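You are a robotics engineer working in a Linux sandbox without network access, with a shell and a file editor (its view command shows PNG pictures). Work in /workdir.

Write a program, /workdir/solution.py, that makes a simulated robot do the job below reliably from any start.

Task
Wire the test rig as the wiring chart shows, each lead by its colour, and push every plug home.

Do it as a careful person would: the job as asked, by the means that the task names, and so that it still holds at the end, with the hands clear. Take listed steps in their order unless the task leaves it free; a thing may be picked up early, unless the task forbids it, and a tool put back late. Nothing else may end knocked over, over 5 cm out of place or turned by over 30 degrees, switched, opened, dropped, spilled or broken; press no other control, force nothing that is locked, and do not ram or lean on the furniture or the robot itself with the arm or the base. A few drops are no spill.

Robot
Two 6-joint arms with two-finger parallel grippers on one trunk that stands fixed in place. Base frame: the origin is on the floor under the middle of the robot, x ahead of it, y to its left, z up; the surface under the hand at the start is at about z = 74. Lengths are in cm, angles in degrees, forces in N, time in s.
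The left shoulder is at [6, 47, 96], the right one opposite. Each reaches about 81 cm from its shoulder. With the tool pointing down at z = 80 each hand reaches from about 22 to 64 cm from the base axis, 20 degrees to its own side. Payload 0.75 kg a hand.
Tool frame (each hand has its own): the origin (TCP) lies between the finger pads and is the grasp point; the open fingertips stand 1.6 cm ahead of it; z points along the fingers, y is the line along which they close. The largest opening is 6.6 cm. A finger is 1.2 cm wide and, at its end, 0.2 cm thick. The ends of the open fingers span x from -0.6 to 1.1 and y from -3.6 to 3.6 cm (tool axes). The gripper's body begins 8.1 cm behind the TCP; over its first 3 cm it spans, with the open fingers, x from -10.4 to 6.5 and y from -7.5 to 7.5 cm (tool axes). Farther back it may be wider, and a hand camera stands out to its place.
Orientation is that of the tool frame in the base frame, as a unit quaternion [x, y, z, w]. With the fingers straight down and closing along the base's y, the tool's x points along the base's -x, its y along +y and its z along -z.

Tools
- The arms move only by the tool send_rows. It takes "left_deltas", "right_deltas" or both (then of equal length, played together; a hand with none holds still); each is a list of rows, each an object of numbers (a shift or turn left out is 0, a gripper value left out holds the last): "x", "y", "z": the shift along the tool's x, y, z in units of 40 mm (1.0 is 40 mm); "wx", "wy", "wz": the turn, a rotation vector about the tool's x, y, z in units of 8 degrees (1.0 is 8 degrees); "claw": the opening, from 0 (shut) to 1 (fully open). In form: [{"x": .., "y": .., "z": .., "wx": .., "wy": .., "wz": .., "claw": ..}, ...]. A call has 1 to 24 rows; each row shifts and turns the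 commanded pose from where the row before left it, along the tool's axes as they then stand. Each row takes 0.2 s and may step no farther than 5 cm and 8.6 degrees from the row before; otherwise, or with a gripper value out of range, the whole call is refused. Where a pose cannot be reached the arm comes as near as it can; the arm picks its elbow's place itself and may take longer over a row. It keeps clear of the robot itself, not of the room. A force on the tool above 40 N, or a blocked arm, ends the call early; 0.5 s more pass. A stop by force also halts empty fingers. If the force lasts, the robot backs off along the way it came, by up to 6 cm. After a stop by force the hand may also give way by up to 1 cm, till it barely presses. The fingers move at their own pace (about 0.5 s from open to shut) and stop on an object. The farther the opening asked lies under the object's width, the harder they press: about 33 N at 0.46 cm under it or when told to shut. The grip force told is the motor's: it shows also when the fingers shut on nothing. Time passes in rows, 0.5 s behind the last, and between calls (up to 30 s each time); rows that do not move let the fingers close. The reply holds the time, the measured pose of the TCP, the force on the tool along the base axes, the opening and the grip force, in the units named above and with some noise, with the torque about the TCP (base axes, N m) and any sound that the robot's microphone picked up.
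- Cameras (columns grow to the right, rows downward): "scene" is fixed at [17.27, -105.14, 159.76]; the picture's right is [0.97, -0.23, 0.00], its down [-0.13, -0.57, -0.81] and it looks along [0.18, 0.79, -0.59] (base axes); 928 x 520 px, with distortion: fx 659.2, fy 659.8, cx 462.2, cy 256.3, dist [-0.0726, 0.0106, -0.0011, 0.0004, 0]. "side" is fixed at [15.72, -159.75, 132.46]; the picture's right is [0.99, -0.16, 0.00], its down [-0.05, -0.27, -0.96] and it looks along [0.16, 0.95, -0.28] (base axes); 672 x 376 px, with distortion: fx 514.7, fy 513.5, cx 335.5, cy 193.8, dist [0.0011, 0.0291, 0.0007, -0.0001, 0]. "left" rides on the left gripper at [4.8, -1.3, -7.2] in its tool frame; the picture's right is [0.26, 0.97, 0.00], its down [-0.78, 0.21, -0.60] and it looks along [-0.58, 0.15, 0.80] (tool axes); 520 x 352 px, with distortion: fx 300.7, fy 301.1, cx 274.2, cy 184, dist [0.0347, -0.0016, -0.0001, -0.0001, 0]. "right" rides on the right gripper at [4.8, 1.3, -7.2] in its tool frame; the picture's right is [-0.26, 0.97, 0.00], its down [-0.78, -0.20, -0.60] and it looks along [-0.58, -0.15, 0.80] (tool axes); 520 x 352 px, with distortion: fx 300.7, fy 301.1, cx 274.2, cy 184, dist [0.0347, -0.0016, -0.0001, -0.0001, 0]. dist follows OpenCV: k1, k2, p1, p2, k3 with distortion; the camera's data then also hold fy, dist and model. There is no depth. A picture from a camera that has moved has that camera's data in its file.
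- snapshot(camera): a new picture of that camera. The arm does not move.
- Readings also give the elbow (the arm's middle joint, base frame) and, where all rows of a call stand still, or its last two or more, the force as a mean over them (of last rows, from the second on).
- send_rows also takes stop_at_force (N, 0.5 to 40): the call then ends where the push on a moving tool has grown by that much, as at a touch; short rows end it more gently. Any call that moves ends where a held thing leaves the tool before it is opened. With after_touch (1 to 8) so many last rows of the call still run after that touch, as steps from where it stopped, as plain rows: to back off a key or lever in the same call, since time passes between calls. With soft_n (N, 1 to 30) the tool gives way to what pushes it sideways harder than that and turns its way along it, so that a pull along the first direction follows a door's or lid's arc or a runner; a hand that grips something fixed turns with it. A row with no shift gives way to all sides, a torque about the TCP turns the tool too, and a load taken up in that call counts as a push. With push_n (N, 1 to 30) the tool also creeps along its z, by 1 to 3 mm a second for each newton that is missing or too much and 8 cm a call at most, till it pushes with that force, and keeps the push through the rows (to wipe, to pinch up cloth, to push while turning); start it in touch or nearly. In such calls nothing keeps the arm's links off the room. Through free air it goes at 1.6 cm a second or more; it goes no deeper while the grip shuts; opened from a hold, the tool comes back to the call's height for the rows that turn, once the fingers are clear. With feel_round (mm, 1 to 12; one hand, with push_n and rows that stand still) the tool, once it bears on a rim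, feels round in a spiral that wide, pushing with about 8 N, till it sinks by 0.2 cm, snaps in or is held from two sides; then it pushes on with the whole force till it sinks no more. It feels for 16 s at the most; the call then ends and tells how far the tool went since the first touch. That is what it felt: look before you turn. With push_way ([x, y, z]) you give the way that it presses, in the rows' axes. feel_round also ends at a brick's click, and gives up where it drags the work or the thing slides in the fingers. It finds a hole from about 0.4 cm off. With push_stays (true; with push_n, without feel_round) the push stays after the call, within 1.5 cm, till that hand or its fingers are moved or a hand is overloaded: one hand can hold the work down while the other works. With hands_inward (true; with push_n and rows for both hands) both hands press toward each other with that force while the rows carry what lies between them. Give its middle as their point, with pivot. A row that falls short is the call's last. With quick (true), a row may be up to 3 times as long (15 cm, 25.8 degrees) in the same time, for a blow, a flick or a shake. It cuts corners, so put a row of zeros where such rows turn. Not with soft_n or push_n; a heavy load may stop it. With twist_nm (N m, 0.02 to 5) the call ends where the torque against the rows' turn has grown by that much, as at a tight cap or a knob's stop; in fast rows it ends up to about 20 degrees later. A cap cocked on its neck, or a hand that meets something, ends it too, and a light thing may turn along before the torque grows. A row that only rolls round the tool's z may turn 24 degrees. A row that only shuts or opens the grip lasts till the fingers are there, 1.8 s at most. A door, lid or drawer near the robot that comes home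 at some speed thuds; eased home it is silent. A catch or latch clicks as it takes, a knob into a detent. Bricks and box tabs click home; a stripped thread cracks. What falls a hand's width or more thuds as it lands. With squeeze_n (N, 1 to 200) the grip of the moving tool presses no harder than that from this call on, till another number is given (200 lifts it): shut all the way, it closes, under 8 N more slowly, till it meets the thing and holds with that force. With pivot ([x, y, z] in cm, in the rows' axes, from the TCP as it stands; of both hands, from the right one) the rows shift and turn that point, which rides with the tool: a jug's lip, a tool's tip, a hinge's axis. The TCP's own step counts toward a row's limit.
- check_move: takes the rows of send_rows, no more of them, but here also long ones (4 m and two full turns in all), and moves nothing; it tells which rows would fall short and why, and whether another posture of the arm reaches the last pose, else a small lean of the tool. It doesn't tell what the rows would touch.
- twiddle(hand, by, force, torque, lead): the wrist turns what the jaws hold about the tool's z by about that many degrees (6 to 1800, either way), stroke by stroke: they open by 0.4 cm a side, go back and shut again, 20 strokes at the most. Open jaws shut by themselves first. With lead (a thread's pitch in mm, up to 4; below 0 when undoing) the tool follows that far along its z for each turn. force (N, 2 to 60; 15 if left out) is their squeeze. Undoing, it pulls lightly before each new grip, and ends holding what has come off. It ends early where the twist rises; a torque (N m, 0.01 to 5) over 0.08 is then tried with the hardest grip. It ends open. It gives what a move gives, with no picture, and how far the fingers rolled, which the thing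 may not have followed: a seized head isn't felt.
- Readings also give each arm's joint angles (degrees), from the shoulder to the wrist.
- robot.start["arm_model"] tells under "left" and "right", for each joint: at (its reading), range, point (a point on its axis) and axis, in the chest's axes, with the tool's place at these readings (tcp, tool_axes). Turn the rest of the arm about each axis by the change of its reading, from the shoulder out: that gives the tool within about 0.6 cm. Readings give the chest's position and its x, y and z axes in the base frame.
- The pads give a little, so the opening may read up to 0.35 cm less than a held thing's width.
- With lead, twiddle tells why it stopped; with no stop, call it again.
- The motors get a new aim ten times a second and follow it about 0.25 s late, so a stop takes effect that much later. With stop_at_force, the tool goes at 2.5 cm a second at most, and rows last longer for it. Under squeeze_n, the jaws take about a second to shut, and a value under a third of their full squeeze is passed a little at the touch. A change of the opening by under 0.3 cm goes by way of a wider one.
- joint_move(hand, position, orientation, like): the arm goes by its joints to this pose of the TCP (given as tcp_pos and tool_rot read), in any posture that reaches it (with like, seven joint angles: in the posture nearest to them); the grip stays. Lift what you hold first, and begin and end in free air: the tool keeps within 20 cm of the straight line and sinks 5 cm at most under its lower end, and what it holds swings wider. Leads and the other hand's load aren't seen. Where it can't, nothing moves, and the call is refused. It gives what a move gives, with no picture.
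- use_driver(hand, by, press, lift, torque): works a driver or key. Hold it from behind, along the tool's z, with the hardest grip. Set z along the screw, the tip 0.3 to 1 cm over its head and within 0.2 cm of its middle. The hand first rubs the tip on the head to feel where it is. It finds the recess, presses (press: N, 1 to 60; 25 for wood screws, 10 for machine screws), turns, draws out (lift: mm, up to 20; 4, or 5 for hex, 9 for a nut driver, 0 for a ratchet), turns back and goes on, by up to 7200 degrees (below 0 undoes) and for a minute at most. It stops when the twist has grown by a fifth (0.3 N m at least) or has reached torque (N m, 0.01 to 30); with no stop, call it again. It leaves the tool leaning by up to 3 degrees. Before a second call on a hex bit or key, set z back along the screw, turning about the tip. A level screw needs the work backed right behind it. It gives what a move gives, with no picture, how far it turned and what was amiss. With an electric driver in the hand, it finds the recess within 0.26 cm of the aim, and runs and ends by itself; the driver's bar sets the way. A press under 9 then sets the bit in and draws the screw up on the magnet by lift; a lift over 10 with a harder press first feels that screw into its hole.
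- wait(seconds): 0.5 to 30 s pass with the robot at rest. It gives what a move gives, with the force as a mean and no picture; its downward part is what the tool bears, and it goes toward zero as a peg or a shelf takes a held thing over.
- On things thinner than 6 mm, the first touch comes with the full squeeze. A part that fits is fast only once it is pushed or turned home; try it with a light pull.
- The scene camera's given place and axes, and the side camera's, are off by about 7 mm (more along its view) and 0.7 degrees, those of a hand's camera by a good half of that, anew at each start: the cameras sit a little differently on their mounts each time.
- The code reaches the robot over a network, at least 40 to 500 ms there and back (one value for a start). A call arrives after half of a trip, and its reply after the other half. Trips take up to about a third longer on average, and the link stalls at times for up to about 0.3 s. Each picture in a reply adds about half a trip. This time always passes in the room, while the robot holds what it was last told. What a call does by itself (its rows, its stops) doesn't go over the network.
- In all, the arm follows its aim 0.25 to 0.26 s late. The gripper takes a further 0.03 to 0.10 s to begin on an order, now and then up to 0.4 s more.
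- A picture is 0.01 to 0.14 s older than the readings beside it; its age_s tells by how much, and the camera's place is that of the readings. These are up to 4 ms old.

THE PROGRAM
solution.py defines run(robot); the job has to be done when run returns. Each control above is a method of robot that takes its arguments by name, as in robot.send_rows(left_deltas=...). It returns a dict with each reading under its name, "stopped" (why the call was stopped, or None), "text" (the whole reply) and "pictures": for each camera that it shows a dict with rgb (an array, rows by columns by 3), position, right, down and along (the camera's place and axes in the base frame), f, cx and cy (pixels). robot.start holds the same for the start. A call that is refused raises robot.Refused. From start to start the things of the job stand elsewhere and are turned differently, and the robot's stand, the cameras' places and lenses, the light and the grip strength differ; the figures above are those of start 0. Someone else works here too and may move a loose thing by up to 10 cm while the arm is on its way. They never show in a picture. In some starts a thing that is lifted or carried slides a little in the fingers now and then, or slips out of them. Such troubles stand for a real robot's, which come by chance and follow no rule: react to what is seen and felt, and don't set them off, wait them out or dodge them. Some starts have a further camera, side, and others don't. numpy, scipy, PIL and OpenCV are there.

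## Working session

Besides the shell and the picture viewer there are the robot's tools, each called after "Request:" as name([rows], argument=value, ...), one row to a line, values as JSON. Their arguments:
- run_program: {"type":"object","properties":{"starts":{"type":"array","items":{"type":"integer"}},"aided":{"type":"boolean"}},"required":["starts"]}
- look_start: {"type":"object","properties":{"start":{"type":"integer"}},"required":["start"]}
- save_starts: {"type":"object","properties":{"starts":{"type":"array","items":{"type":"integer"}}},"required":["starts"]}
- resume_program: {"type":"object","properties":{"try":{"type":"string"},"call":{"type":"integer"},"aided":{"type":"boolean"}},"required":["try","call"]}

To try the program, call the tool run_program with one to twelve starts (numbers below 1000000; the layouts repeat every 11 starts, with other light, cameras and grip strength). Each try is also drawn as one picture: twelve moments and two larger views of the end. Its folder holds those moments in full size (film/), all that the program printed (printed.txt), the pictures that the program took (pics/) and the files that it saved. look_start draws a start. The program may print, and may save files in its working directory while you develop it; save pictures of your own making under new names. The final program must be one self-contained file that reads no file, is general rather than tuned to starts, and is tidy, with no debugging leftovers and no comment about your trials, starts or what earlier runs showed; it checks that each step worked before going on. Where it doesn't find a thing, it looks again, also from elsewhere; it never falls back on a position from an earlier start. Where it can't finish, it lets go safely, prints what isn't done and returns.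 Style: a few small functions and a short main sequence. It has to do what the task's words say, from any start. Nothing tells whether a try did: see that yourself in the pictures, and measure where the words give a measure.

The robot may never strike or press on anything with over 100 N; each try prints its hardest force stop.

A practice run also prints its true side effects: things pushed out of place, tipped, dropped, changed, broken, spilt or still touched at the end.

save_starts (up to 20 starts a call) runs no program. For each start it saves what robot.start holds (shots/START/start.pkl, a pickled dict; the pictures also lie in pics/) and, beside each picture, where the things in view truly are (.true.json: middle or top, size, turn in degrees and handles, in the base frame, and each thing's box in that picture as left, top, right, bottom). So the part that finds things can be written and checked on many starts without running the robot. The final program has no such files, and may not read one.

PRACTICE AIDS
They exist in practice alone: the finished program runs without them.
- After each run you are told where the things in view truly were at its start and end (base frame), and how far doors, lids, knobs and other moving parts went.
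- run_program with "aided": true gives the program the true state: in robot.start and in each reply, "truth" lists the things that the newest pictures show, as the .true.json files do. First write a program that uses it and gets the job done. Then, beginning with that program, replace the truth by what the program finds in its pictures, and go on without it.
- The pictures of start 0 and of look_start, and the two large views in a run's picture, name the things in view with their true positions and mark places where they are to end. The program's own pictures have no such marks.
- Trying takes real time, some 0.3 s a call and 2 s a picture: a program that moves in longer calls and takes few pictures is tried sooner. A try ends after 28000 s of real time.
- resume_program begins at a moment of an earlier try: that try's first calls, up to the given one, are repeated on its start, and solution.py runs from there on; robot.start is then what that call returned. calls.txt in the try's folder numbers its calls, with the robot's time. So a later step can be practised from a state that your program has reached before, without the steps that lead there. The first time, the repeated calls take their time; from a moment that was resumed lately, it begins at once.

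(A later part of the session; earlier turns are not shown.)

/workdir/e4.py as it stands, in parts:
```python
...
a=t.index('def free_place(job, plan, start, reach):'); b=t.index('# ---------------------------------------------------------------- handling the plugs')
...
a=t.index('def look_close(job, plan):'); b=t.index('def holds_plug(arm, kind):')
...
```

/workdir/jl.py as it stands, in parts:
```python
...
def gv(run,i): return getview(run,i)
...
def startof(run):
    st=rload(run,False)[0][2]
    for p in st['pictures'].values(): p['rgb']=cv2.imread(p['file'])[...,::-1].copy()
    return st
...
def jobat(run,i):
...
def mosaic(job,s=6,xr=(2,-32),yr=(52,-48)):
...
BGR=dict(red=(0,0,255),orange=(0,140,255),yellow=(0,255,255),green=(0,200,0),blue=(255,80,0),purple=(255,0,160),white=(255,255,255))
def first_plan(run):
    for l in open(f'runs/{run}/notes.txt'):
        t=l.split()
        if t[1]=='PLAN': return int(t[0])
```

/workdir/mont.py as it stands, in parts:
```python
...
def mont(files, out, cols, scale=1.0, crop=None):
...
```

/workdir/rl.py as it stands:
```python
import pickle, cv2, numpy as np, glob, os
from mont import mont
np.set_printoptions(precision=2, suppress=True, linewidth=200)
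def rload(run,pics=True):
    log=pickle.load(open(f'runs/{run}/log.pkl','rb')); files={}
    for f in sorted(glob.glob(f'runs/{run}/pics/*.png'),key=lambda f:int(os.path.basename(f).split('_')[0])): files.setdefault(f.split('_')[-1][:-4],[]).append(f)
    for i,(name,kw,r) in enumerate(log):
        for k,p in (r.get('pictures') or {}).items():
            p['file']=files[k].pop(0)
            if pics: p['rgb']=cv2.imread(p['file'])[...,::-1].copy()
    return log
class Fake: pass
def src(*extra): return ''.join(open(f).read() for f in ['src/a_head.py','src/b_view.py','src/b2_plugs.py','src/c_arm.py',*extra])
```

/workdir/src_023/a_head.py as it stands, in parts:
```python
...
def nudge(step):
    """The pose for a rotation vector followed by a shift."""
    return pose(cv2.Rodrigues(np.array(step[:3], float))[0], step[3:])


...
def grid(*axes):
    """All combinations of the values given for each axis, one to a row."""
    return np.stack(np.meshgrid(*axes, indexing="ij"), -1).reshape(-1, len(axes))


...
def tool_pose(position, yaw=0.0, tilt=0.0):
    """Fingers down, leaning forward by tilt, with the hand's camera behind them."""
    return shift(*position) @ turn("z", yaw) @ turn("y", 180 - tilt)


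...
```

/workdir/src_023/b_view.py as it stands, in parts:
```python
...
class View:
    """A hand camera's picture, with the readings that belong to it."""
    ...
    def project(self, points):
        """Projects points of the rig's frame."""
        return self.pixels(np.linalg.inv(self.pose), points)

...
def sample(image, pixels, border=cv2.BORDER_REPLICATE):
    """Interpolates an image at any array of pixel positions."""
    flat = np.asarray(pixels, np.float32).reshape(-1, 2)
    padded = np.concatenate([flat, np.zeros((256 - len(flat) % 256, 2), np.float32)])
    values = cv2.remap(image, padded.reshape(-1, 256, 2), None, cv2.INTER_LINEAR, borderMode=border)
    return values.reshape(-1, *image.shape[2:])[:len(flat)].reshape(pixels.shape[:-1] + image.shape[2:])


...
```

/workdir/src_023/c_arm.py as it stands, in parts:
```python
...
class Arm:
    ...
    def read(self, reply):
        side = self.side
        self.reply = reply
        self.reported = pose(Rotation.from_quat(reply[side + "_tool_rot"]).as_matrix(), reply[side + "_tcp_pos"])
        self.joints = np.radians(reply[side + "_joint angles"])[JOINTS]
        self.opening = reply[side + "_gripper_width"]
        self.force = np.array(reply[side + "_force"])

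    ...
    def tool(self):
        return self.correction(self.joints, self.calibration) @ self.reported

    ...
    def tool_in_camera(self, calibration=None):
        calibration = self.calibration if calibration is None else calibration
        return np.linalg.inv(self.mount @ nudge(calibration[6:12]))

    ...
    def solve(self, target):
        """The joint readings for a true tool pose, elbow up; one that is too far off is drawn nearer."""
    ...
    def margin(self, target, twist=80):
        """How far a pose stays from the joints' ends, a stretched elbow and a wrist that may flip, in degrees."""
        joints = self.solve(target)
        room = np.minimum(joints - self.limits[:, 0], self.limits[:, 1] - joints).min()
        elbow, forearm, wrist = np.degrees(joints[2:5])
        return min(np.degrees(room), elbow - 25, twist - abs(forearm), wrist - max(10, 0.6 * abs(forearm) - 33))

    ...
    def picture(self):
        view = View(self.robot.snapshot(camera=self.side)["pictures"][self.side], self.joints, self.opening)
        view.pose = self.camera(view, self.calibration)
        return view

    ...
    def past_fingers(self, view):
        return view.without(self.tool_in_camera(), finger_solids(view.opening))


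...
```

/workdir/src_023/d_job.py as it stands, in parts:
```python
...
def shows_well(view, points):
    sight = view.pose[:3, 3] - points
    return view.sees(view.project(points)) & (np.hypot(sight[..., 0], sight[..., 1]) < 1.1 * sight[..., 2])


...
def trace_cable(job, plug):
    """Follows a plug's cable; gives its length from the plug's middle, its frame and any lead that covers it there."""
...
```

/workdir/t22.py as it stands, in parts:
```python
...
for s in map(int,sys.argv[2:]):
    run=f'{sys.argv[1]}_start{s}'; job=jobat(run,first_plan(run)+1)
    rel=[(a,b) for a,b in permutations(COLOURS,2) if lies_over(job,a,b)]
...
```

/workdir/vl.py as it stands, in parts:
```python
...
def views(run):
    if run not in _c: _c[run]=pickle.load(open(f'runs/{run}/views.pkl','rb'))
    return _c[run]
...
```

View /workdir/v/a.png

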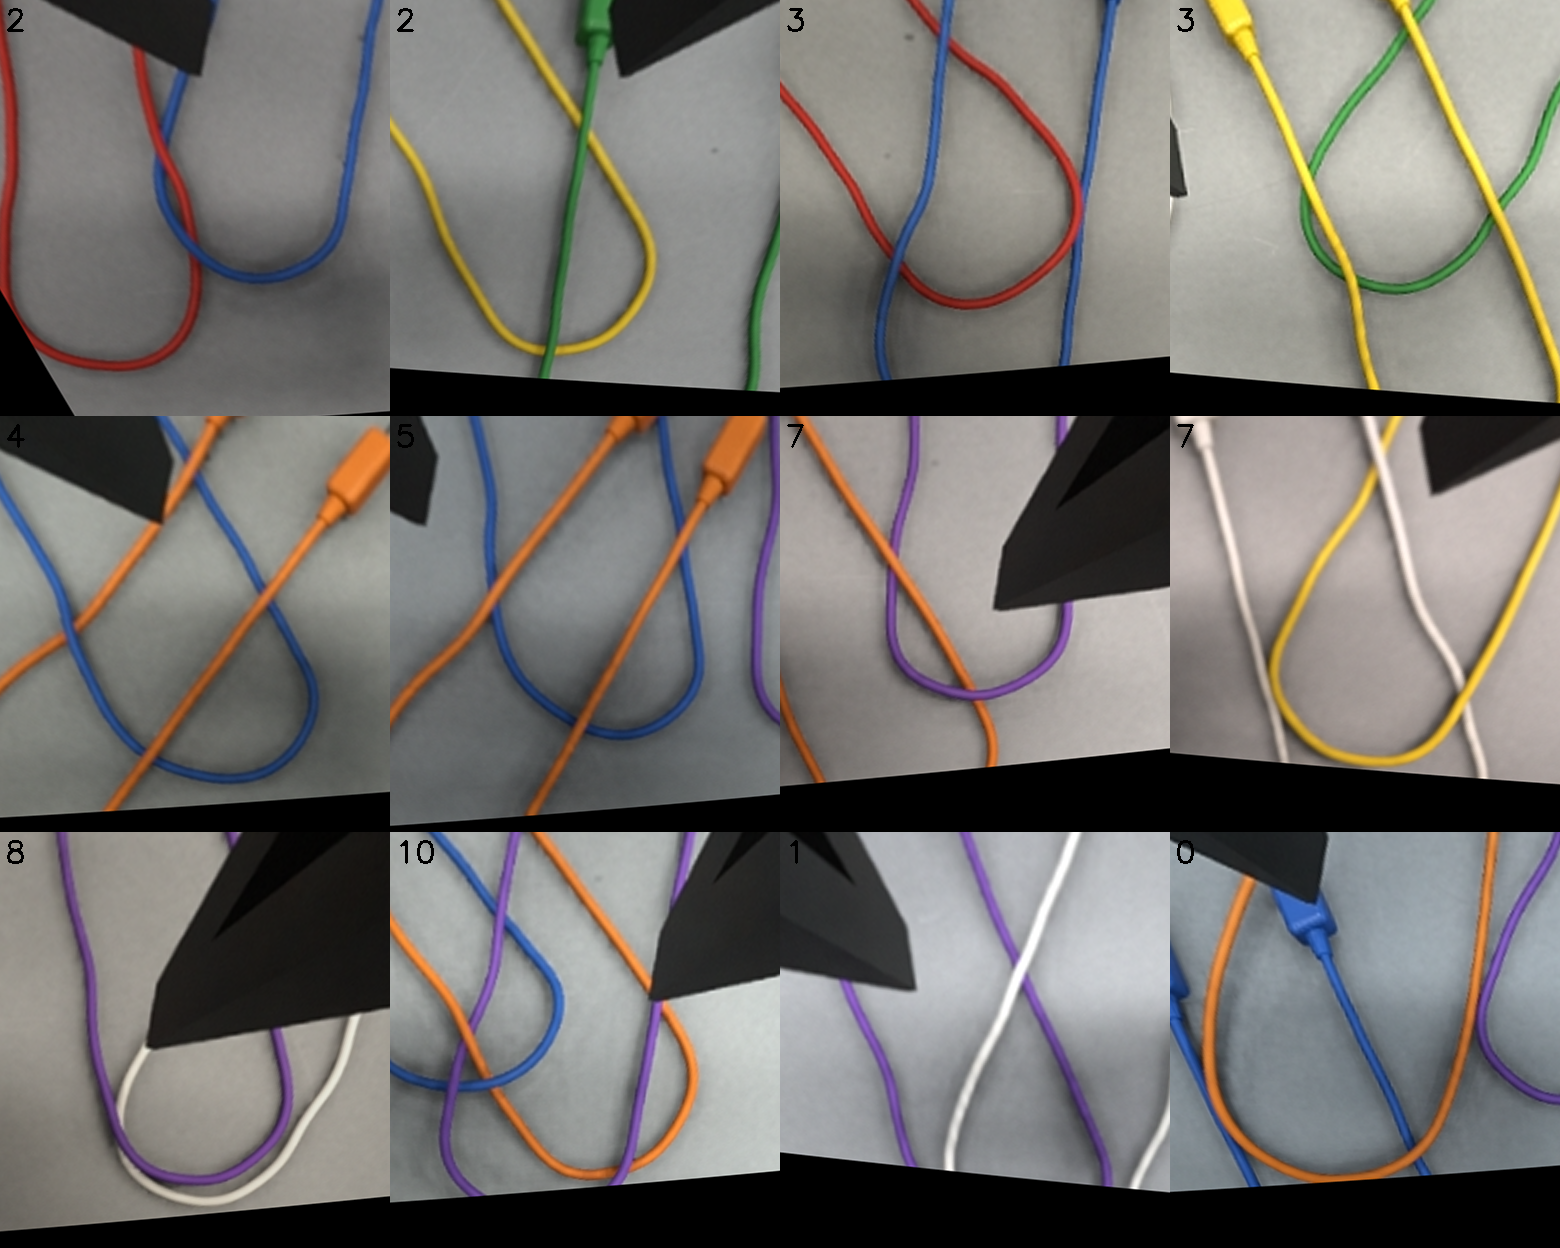

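```bash
cd /workdir
cat > t24.py <<'E'
from jl import *
import sys
ims=[]
for s in map(int,sys.argv[2:]):
    run=f'{sys.argv[1]}_start{s}'; job=jobat(run,first_plan(run)+1)
    im,px=mosaic(job,8,(2,-30),(52,-48)); im=(im*0.6+80).astype(np.uint8)
    for p in job.plugs:
        for l,f,c in trace_cable(job,p):
            cv2.circle(im,px(f[:2,3]),4 if c else 1,BGR[c] if c else (0,0,0),-1)
    cv2.putText(im,f'{s%11}',(5,40),0,1,(0,0,0),2); ims.append(im)
mont(ims,'v/a.png',2,1)
E
python t24.py 023 35 37 39 40 41 43 34 36; sed -n 1,60p src/b_view.py; grep -n "snapshot" -B1 runs/023_start40/calls.txt | sed -n 30,50p | cut -c1-200
```

```text
# ---------------------------------------------------------------- pictures

# Edge points with their tangents, outward directions, expected change of colour and weights.
Outline = namedtuple("Outline", "points tangents outward change weights")
Fit = namedtuple("Fit", "pose step information agreeing share")


class View:
    """A hand camera's picture, with the readings that belong to it."""

    def __init__(self, picture, joints, opening):
        self.picture, self.joints, self.opening = picture, joints, opening
        axes = np.array([picture["right"], picture["down"], picture["along"]]).T
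        self.reported = pose(Rotation.from_matrix(axes).as_matrix(), picture["position"])
        self.rgb = cv2.GaussianBlur(picture["rgb"].astype(np.float32), (0, 0), 0.7)
        self.clear = np.ones(self.rgb.shape[:2], np.float32)
        self.pose = None

    def pixels(self, frame, points):
        """Projects points of a frame that is given in the camera's axes."""
        points = carry(frame, points)
        flat = points[..., :2] / np.maximum(points[..., 2:], 0.5)
        radius = np.minimum((flat ** 2).sum(-1, keepdims=True), 3)
        lens = self.picture
        k1, k2 = lens.get("dist", (0, 0))[:2]
        focal = (lens["f"], lens.get("fy", lens["f"]))
        return flat * (1 + k1 * radius + k2 * radius ** 2) * focal + (lens["cx"], lens["cy"])

    def project(self, points):
        """Projects points of the rig's frame."""
        return self.pixels(np.linalg.inv(self.pose), points)

    def sees(self, pixels):
        return sample(self.clear, pixels, cv2.BORDER_CONSTANT) > 0.99

    def without(self, frame, solids, margin=4):
        """The same view with convex solids hidden; their frame is given in the camera's axes."""
        view = copy(self)
        view.clear = self.clear.copy()
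        for corners in solids:
            if carry(frame, corners)[:, 2].min() > 0.5:
                hull = cv2.convexHull(np.clip(self.pixels(frame, corners), -4000, 4000).round().astype(np.int32))
                cv2.fillConvexPoly(view.clear, hull, 0)
                cv2.polylines(view.clear, [hull], True, 0, 2 * margin)
        return view


def sample(image, pixels, border=cv2.BORDER_REPLICATE):
    """Interpolates an image at any array of pixel positions."""
    flat = np.asarray(pixels, np.float32).reshape(-1, 2)
    padded = np.concatenate([flat, np.zeros((256 - len(flat) % 256, 2), np.float32)])
    values = cv2.remap(image, padded.reshape(-1, 256, 2), None, cv2.INTER_LINEAR, borderMode=border)
    return values.reshape(-1, *image.shape[2:])[:len(flat)].reshape(pixels.shape[:-1] + image.shape[2:])


def edge_normals(view, frame, outline):
    pixels = view.pixels(frame, outline.points)
    along = view.pixels(frame, outline.points + 0.01 * outline.tangents) - pixels
    out = view.pixels(frame, outline.points + 0.01 * outline.outward) - pixels
31-31 56.5 s send_rows
32:32 56.9 s snapshot
--
34-34 64.3 s send_rows
35:35 64.7 s snapshot
36-36 68.7 s send_rows
37:37 69.1 s snapshot
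38-38 72.9 s send_rows
39:39 73.3 s snapshot
40-40 76.6 s send_rows
41:41 77.0 s snapshot
42-42 80.5 s send_rows
43:43 80.8 s snapshot
44-44 84.7 s send_rows
45:45 85.1 s snapshot
--
47-47 92.8 s send_rows
48:48 93.2 s snapshot
49-49 97.0 s send_rows
50:50 97.3 s snapshot
--
```

View /workdir/v/a.png

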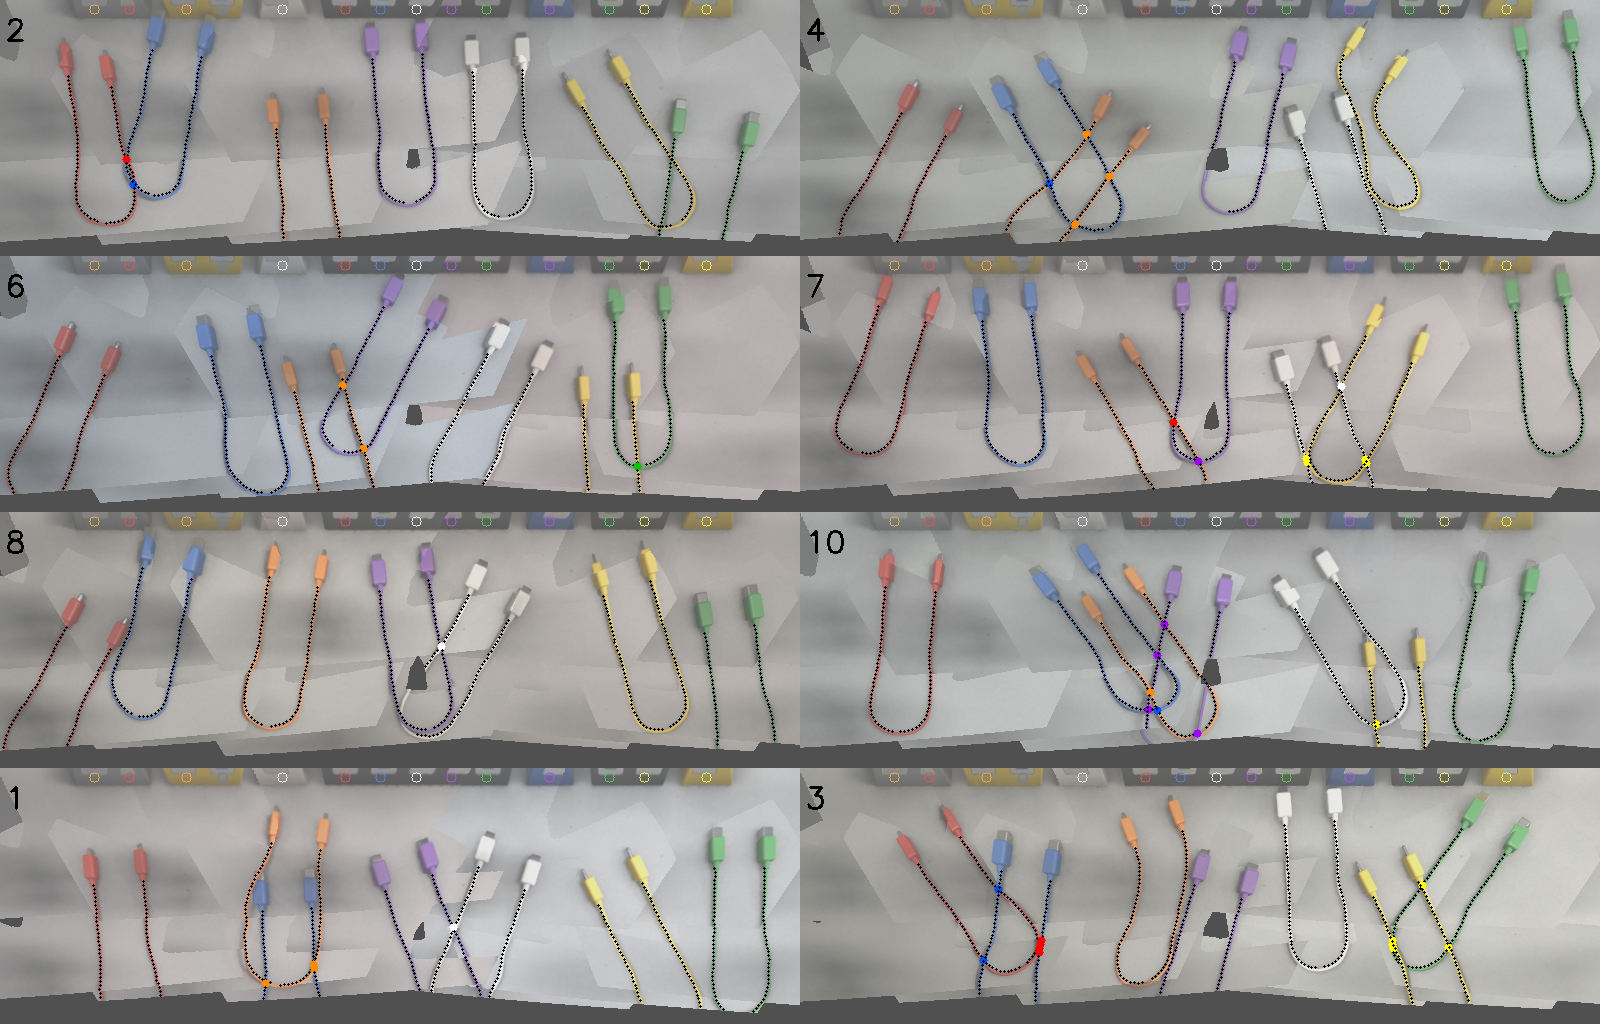

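```bash
cd /workdir; cat vl.py; cat > t25.py <<'E'
from jl import *
import sys
def fake(job,arm,tool,v0):
    v=View(v0.picture,v0.joints,6.6); v.pose=tool@np.linalg.inv(arm.tool_in_camera()); return arm.past_fingers(v)
C=grid(np.arange(-36,0,0.25),np.arange(-54,58,0.25),[0.35]).reshape(144,-1,3)
ims=[]
for s in (36,40):
  run=f'023_start{s}'; job=jobat(run,first_plan(run)+1); V=views(run)
  v0={a.side:gv(run,[k for k in V if V[k]['side']==a.side][0]) for a in job.arms}
  print('rig',[ (a.rig_guess@nudge(a.calibration[12:]))[:3,3].round(1) for a in job.arms])
  for rows in ([(-24,0,17,(8,24,40)),(-14,0,17,(8,24,40))],[(-26,-12,18,(2,17,32,46)),(-14,0,18,(7,24,42))],[(-25,-15,18,(3,21,39)),(-13,-5,18,(10,28,46))]):
    cnt=np.zeros(C.shape[:2]); ms=[]
    for arm in job.arms:
        for x,tilt,z,ys in rows:
            for y in ys:
                t=tool_pose((x,y*arm.sign,z),-10*arm.sign,tilt); ms.append(round(arm.margin(t)))
                cnt+=shows_well(fake(job,arm,t,v0[arm.side]),C)
    print(ms); ims.append(cv2.resize(cv2.applyColorMap((np.minimum(cnt,4)*60).astype(np.uint8),cv2.COLORMAP_HOT)[::-1,::-1],None,fx=1,fy=1))
  for arm in job.arms:
    print(arm.side,'high',[[round(arm.margin(tool_pose((x,y*arm.sign,z),0,16))) for y in (-12,0,15,30,45,55)] for x,z in ((-10,25),(-22,22),(-22,28),(-27,22))])
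mont(ims,'v/a.png',3,1)
E
python t25.py
```

```text
from rl import *
def note(*a,**k): pass
exec(src())
KIND=dict(orange='dc',red='dc',blue='net',white='usb',purple='usb',green='net',yellow='jack')
_c={}
def views(run):
    if run not in _c: _c[run]=pickle.load(open(f'runs/{run}/views.pkl','rb'))
    return _c[run]
import functools
@functools.lru_cache(4)
def logof(run): return rload(run,False)
def hull(kind): return np.r_[body_corners(kind), [(-BODY / 2 - RELIEF, y, z) for y in (-0.3, 0.3) for z in (-0.3, 0.3)]]
def getview(run,i,hide=True):
    V=views(run); i=max(k for k in V if k<=i); d=V[i]
    pic=dict(d['lens']); pic['rgb']=cv2.imread(d['file'] or logof(run)[i][2]['pictures'][d['side']]['file'])[...,::-1].copy()
    v=View(pic,d['joints'],d['opening']); v.pose=d['pose']; v.index=i; v.tic=d['tic']; v.side=d['side']
    w=v.without(d['tic'],finger_solids(v.opening)); v.maps=w.maps=colour_maps(w)
    v.done=w.done=[s for s in SOCKETS if s.name in d['done']]
    if not hide: return v
    return w.without(np.linalg.inv(v.pose),[carry(seated(s),hull(s.kind)) for s in w.done])
def draw(v,plugs=(),lines=(),text='',z=1):
    im=cv2.resize(v.picture['rgb'][...,::-1],None,fx=z,fy=z,interpolation=cv2.INTER_CUBIC); tx=[]
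    for p in plugs:
        f=np.linalg.solve(v.pose,p.pose); px=(v.pixels(f,plug_outline(f,p.kind).points)+.5)*z
        for x,y in px: cv2.circle(im,(int(x),int(y)),1 if z>1 else 0,(0,255,0) if p.colour!='green' else (255,0,255),-1)
        tx.append((px.mean(0),'%.2f'%p.quality))
    for L in lines:
        for x,y in (v.project(L)+.5)*z: cv2.circle(im,(int(x),int(y)),2,(255,255,0),-1)
    im=im[::-1,::-1].copy(); H,W=im.shape[:2]
    for (x,y),t in tx: cv2.putText(im,t,(int(W-x+12),int(H-y-14)),0,.45,(0,255,255),1)
    cv2.putText(im,f'{v.index} {text}',(5,18),0,.6,(0,255,255),2); return im
rig [array([49.6,  6.3, 74. ]), array([49.8,  6.6, 73.8])]
[52, 46, 35, 49, 49, 48, 39, 50, 43, 28, 53, 49]
[48, 57, 43, 40, 49, 51, 50, 14, 51, 57, 42, 23, 54, 51]
[47, 54, 43, 49, 56, 55, 14, 50, 51, 27, 54, 56]
left high [[5, 40, 53, 47, 46, 48], [19, 53, 48, 40, 37, 44], [5, 48, 56, 50, 47, 54], [26, 56, 50, 35, 31, 39]]
right high [[5, 5, 45, 52, 47, 46], [5, 11, 56, 48, 39, 36], [5, 5, 49, 56, 49, 46], [5, 20, 57, 50, 33, 30]]
rig [array([50.1,  5.6, 74. ]), array([51.3,  5.8, 73.9])]
[55, 48, 37, 48, 53, 51, 39, 53, 43, 27, 53, 51]
[45, 53, 45, 42, 47, 55, 53, 13, 48, 54, 43, 21, 53, 53]
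[43, 50, 45, 47, 56, 57, 13, 48, 52, 25, 53, 58]
left high [[5, 36, 57, 51, 50, 52], [15, 51, 51, 42, 38, 46], [5, 44, 53, 52, 48, 55], [23, 54, 53, 36, 32, 40]]
right high [[5, 5, 44, 54, 49, 48], [5, 11, 56, 50, 39, 37], [5, 5, 47, 55, 49, 47], [5, 20, 57, 52, 33, 30]]
```

View /workdir/v/a.png

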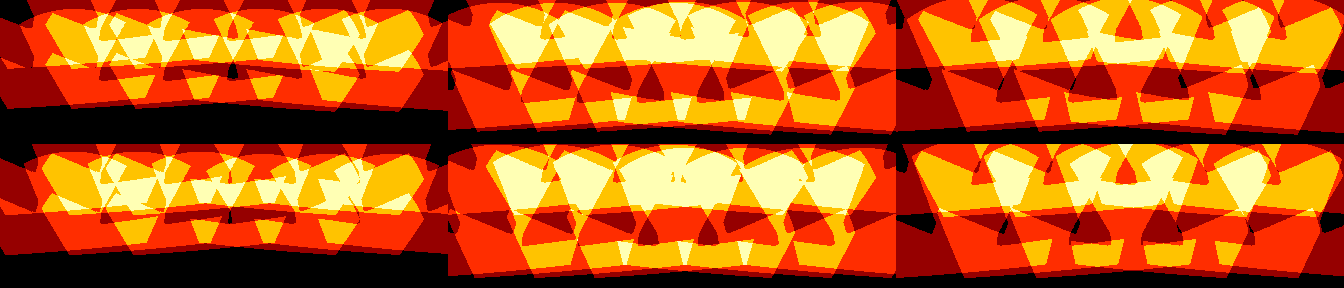

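View /workdir/runs/023_start38/film.png

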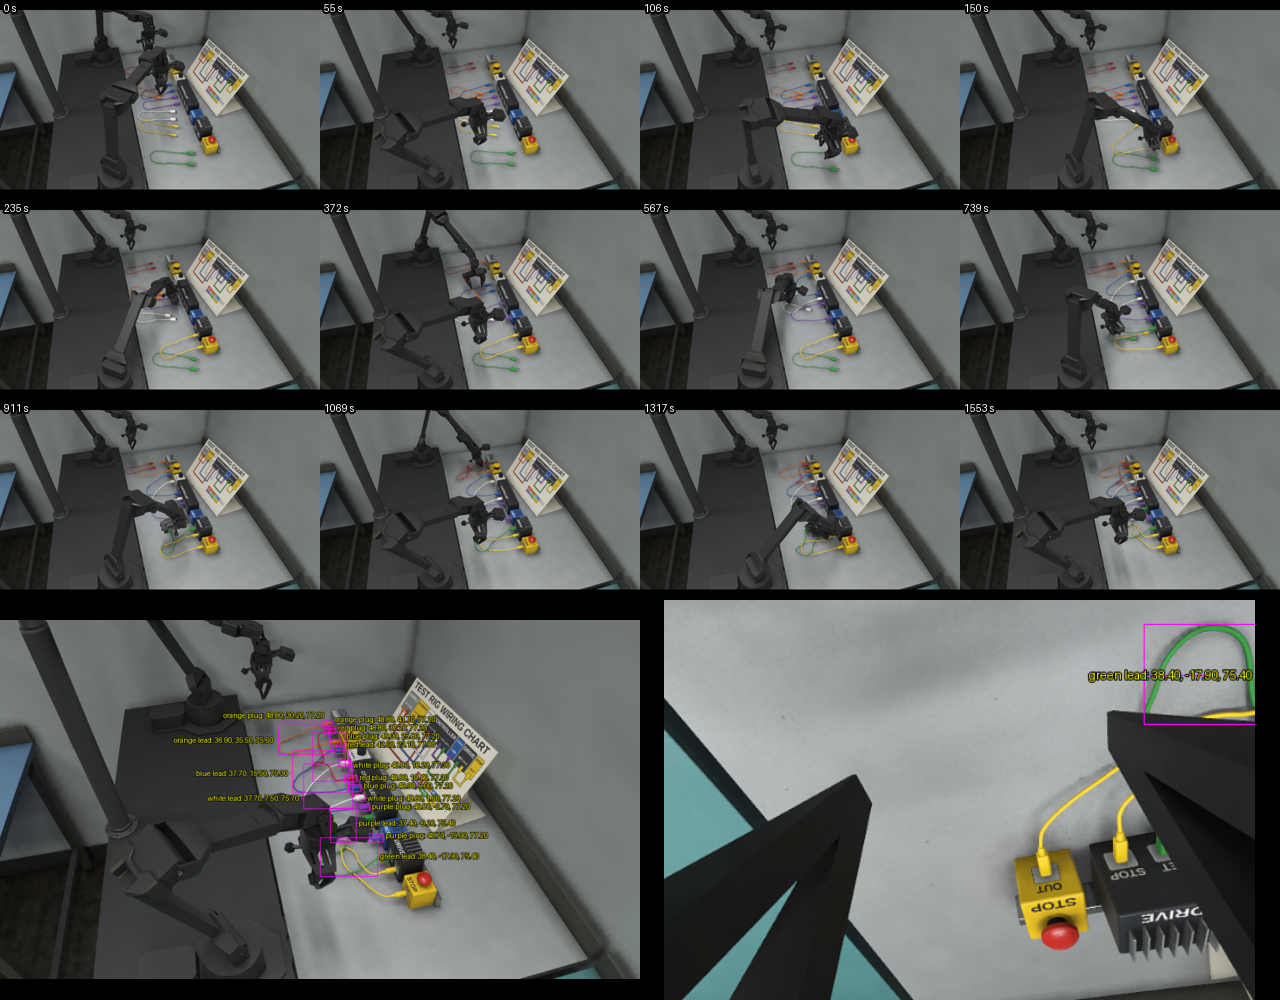

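```bash
cd /workdir; grep -h MISHAP runs/023_start*/notes.txt | cut -c1-220; cat > t26.py <<'E'
from jl import *
ims=[]
for s in range(33,44):
    run=f'023_start{s}'; job=jobat(run,first_plan(run)+1); st=startof(run); a=job.arms[0]
    rig=a.rig_guess@nudge(a.calibration[12:]); v=View(st['pictures']['scene'],0,0); v.pose=np.linalg.solve(rig,v.reported)
    S=3; ys,xs=np.meshgrid(np.arange(90,-80,-1/S),np.arange(10,-50,-1/S)); im=sample(v.picture['rgb'],v.project(np.dstack([xs,ys,0*xs])))[...,::-1].copy()
    for y in (70,60,50,-50,-60): cv2.line(im,((90-y)*S,0),((90-y)*S,40),(0,0,255),1)
    for x in (-30,-40): cv2.line(im,(200,(10-x)*S),(260,(10-x)*S),(0,0,255),1)
    cv2.putText(im,f'{s%11} {rig[0,3]:.0f},{rig[1,3]:.0f}',(5,170),0,.6,(0,255,255),2); ims.append(im)
mont(ims,'v/a.png',3,1)
for run in ('023_start37','023_start38'):
    log=rload(run,False)
    for i,(n,kw,r) in enumerate(log):
        if r.get('stopped') and 'body' in r['stopped']:
            s=list(kw)[0].split('_')[0]; print(run,i,s,r[s+'_tcp_pos'],np.round(Rotation.from_quat(r[s+'_tool_rot']).as_matrix()[:,2],2),r[s+'_joint angles'])
E
python t26.py
```

```text
625 MISHAP stopped in row 18 (right hand): the held thing left the tool; the commanded pose is now the measured one
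411 MISHAP stopped in row 1 (right hand): the force on the tool passed its limit at 40 N (the readings are from after the stop); the commanded pose is now the measured one
496 MISHAP stopped in row 4 (right hand): the held thing left the tool; the commanded pose is now the measured one
410 MISHAP stopped in row 3 (right hand): the arm was blocked (hand on the robot's body); the commanded pose is now the measured one
670 MISHAP stopped in row 4 (left hand): the arm was blocked (arm near the robot's body); the commanded pose is now the measured one
851 MISHAP a finger came down on something
497 MISHAP a finger came down on something
810 MISHAP the fingers caught more than the cable
023_start37 410 right [22.82, -3.16, 79.95] [-0.    0.01 -1.  ] [68.8, 35.3, 0.0, 89.5, 0.5, 54.9, 29.7]
023_start38 670 left [21.63, 32.57, 81.49] [ 0.07 -0.   -1.  ] [45.2, -4.5, 0.0, 150.8, -5.1, 30.9, 12.1]
```

View /workdir/v/a.png

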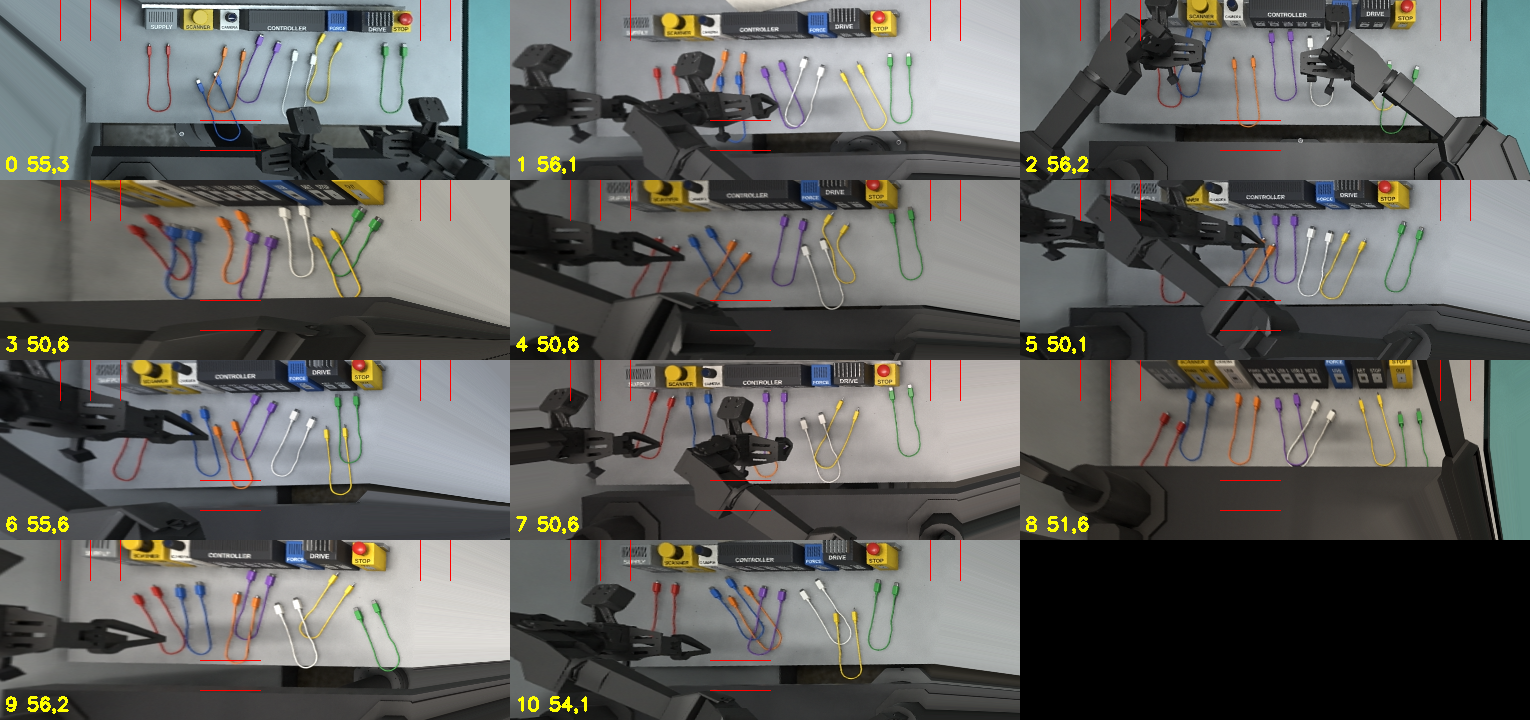

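```bash
cd /workdir; awk '$1>=545 && $1<=640' runs/023_start39/notes.txt | grep -v " seat \| reg " | cut -c1-170 | head -40; python sq.py 3 0.9 39:551,555,559
```

```text
545 regret gr0.0 gr
545 PLAN 24 green DRIVE socket 1 [ -3. -36.] t 779 105
547 regret  None
547 regret  None
572 survey  missing 1
572 regret  None
598 survey gr(-3,-36,-20)? missing 0
598 regret gr0.0 gr
598 PLAN 25 green DRIVE socket 1 [ -3. -36.] t 850 112
601 regret  None
601 regret  None
626 survey gr(-3,-36,-22)? missing 0
626 regret gr0.0 gr
626 PLAN 26 green DRIVE socket 1 [ -3. -36.] t 888 116
629 regret  None
629 regret  None
```

View /workdir/v/a.png

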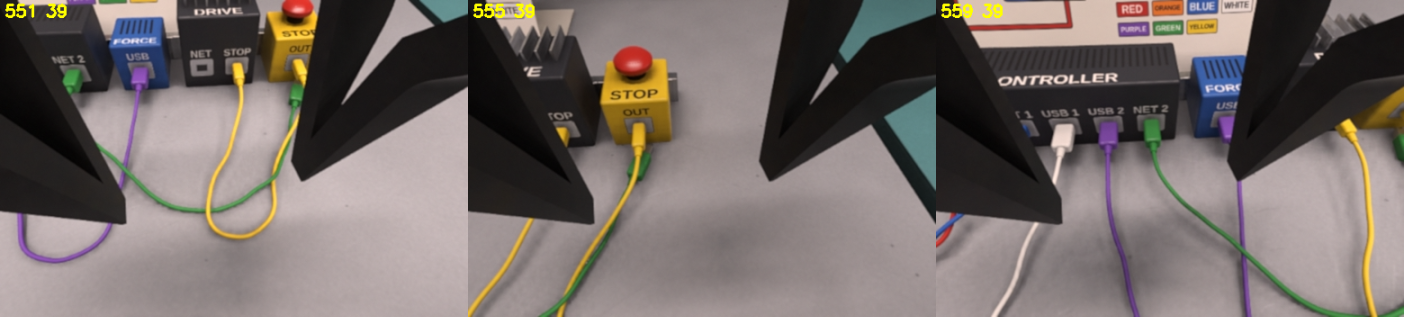

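```bash
cd /workdir && wc -l src/*.py && cat src/a_head.py
```

```text
  125 src/a_head.py
  329 src/b2_plugs.py
  191 src/b_view.py
  254 src/c_arm.py
  950 src/d_job.py
 1849 total
"""Wires the test rig as its wiring chart shows.

Each hand calibrates itself against the rig's sockets, so all work is planned in the rig's
frame: the origin is on the table under the controller's middle socket, x points into the
sockets, y to the left and z up. Lengths are in cm. Poses are 4x4 matrices. A plug's frame
sits in the middle of its body, with x towards its nose.
"""
from collections import Counter, namedtuple
from copy import copy
from functools import cache
from itertools import combinations, permutations, product

import cv2
import numpy as np
from scipy.spatial.transform import Rotation

TABLE_Z, TIME_LIMIT = 74.0, 1600

# The make of the rig: each device's middle, width, height with its knobs, face colour and kinds of socket.
GREY, YELLOW, WHITE = (115, 118, 120), (205, 165, 20), (205, 203, 198)
BLACK, BLUE, STEEL = (42, 43, 47), (28, 75, 150), (150, 152, 156)
DEVICES = [
    ("SUPPLY", 37.96, 9.47, 7.47, GREY, ("dc", "dc")),
    ("SCANNER", 26.45, 9.18, 9.7, YELLOW, ("dc", "net")),
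    ("CAMERA", 16.70, 5.86, 9.7, WHITE, ("usb",)),
    ("CONTROLLER", 0.0, 23.0, 8.12, BLACK, ("dc", "net", "usb", "usb", "net")),
    ("FORCE", -16.70, 5.85, 6.25, BLUE, ("usb",)),
    ("DRIVE", -26.41, 9.08, 10.0, BLACK, ("net", "jack")),
    ("STOP", -36.32, 6.30, 9.7, YELLOW, ("jack",)),
]
SOCKET_PITCH, SOCKET_Z, PLATE, FOOT_Z = 4.4, 3.15, (2.85, 2.46), 0.11
Socket = namedtuple("Socket", "name kind face y")
SOCKETS = [Socket(f"{name} socket {i + 1}", kind, face, middle + SOCKET_PITCH * ((len(kinds) - 1) / 2 - i))
           for name, middle, _, _, face, kinds in DEVICES for i, kind in enumerate(kinds)]

# The make of the plugs: the body's width and height, the nose's length, the hole's width and height.
Make = namedtuple("Make", "width height nose hole")
MAKES = {
    "dc": Make(1.3, 1.3, 1.0, (0.63, 0.63)),
    "jack": Make(1.2, 1.2, 1.4, (0.42, 0.42)),
    "usb": Make(1.8, 1.2, 1.0, (1.34, 0.57)),
    "net": Make(1.6, 1.4, 1.4, (1.31, 0.91)),
    "usb on edge": Make(1.2, 1.8, 1.0, (0.57, 1.34)),
}
BODY, RELIEF, ROUNDING, CABLE_WIDTH, CABLE_LENGTH = 2.8, 1.0, 0.22, 0.4, 38.0
HUES = {"red": 0, "orange": 25, "yellow": 51, "green": 130, "blue": 215, "purple": 268}
COLOURS = [*HUES, "white"]
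LOOKALIKES = {"yellow": YELLOW, "white": WHITE, "blue": BLUE}


# ---------------------------------------------------------------- geometry

def pose(rotation=np.eye(3), position=(0, 0, 0)):
    matrix = np.eye(4)
    matrix[:3, :3], matrix[:3, 3] = rotation, position
    return matrix


def shift(x=0.0, y=0.0, z=0.0):
    return pose(position=(x, y, z))


def turn(axis, degrees):
    return pose(Rotation.from_euler(axis, degrees, degrees=True).as_matrix())


def nudge(step):
    """The pose for a rotation vector followed by a shift."""
    return pose(cv2.Rodrigues(np.array(step[:3], float))[0], step[3:])


def step_between(start, end):
    """The rotation vector and shift that lead from one pose to another, in the first one's axes."""
    change = np.linalg.solve(start, end)
    return np.r_[Rotation.from_matrix(change[:3, :3]).as_rotvec(), change[:3, 3]]


def carry(frame, points):
    return np.asarray(points, float) @ frame[:3, :3].T + frame[:3, 3]


def unit(vectors):
    return vectors / (np.linalg.norm(vectors, axis=-1, keepdims=True) + 1e-9)


def heading(frame):
    return np.degrees(np.arctan2(frame[1, 0], frame[0, 0]))


def dip(frame):
    return -np.degrees(np.arcsin(frame[2, 0]))


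def distance(first, second):
    return np.linalg.norm(first[:3, 3] - second[:3, 3])


def grid(*axes):
    """All combinations of the values given for each axis, one to a row."""
    return np.stack(np.meshgrid(*axes, indexing="ij"), -1).reshape(-1, len(axes))


def spread(degrees, centimetres):
    """The covariance of a pose step from its standard deviations."""
    return np.diag(np.r_[np.radians(np.broadcast_to(degrees, 3)), np.broadcast_to(centimetres, 3)] ** 2)


def derivative(function, at, delta=1e-4):
    base = function(at)
    return np.stack([(function(at + delta * axis) - base) / delta for axis in np.eye(len(at))], -1)


def tool_pose(position, yaw=0.0, tilt=0.0):
    """Fingers down, leaning forward by tilt, with the hand's camera behind them."""
    return shift(*position) @ turn("z", yaw) @ turn("y", 180 - tilt)


def straight_line(start, end, pace):
    """Tool poses at most so far apart; the hand never turns by way of facing the robot."""
    down = turn("y", 180)
    first, last = (np.r_[Rotation.from_matrix((each @ down)[:3, :3]).as_euler("ZYX"), each[:3, 3]] for each in (start, end))
    count = int(max(np.linalg.norm((last - first)[3:]) / pace, np.degrees(np.linalg.norm((last - first)[:3])) / 7)) + 1
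    return [pose(Rotation.from_euler("ZYX", point[:3]).as_matrix(), point[3:]) @ down
            for point in np.linspace(first, last, count + 1)[1:]]
```

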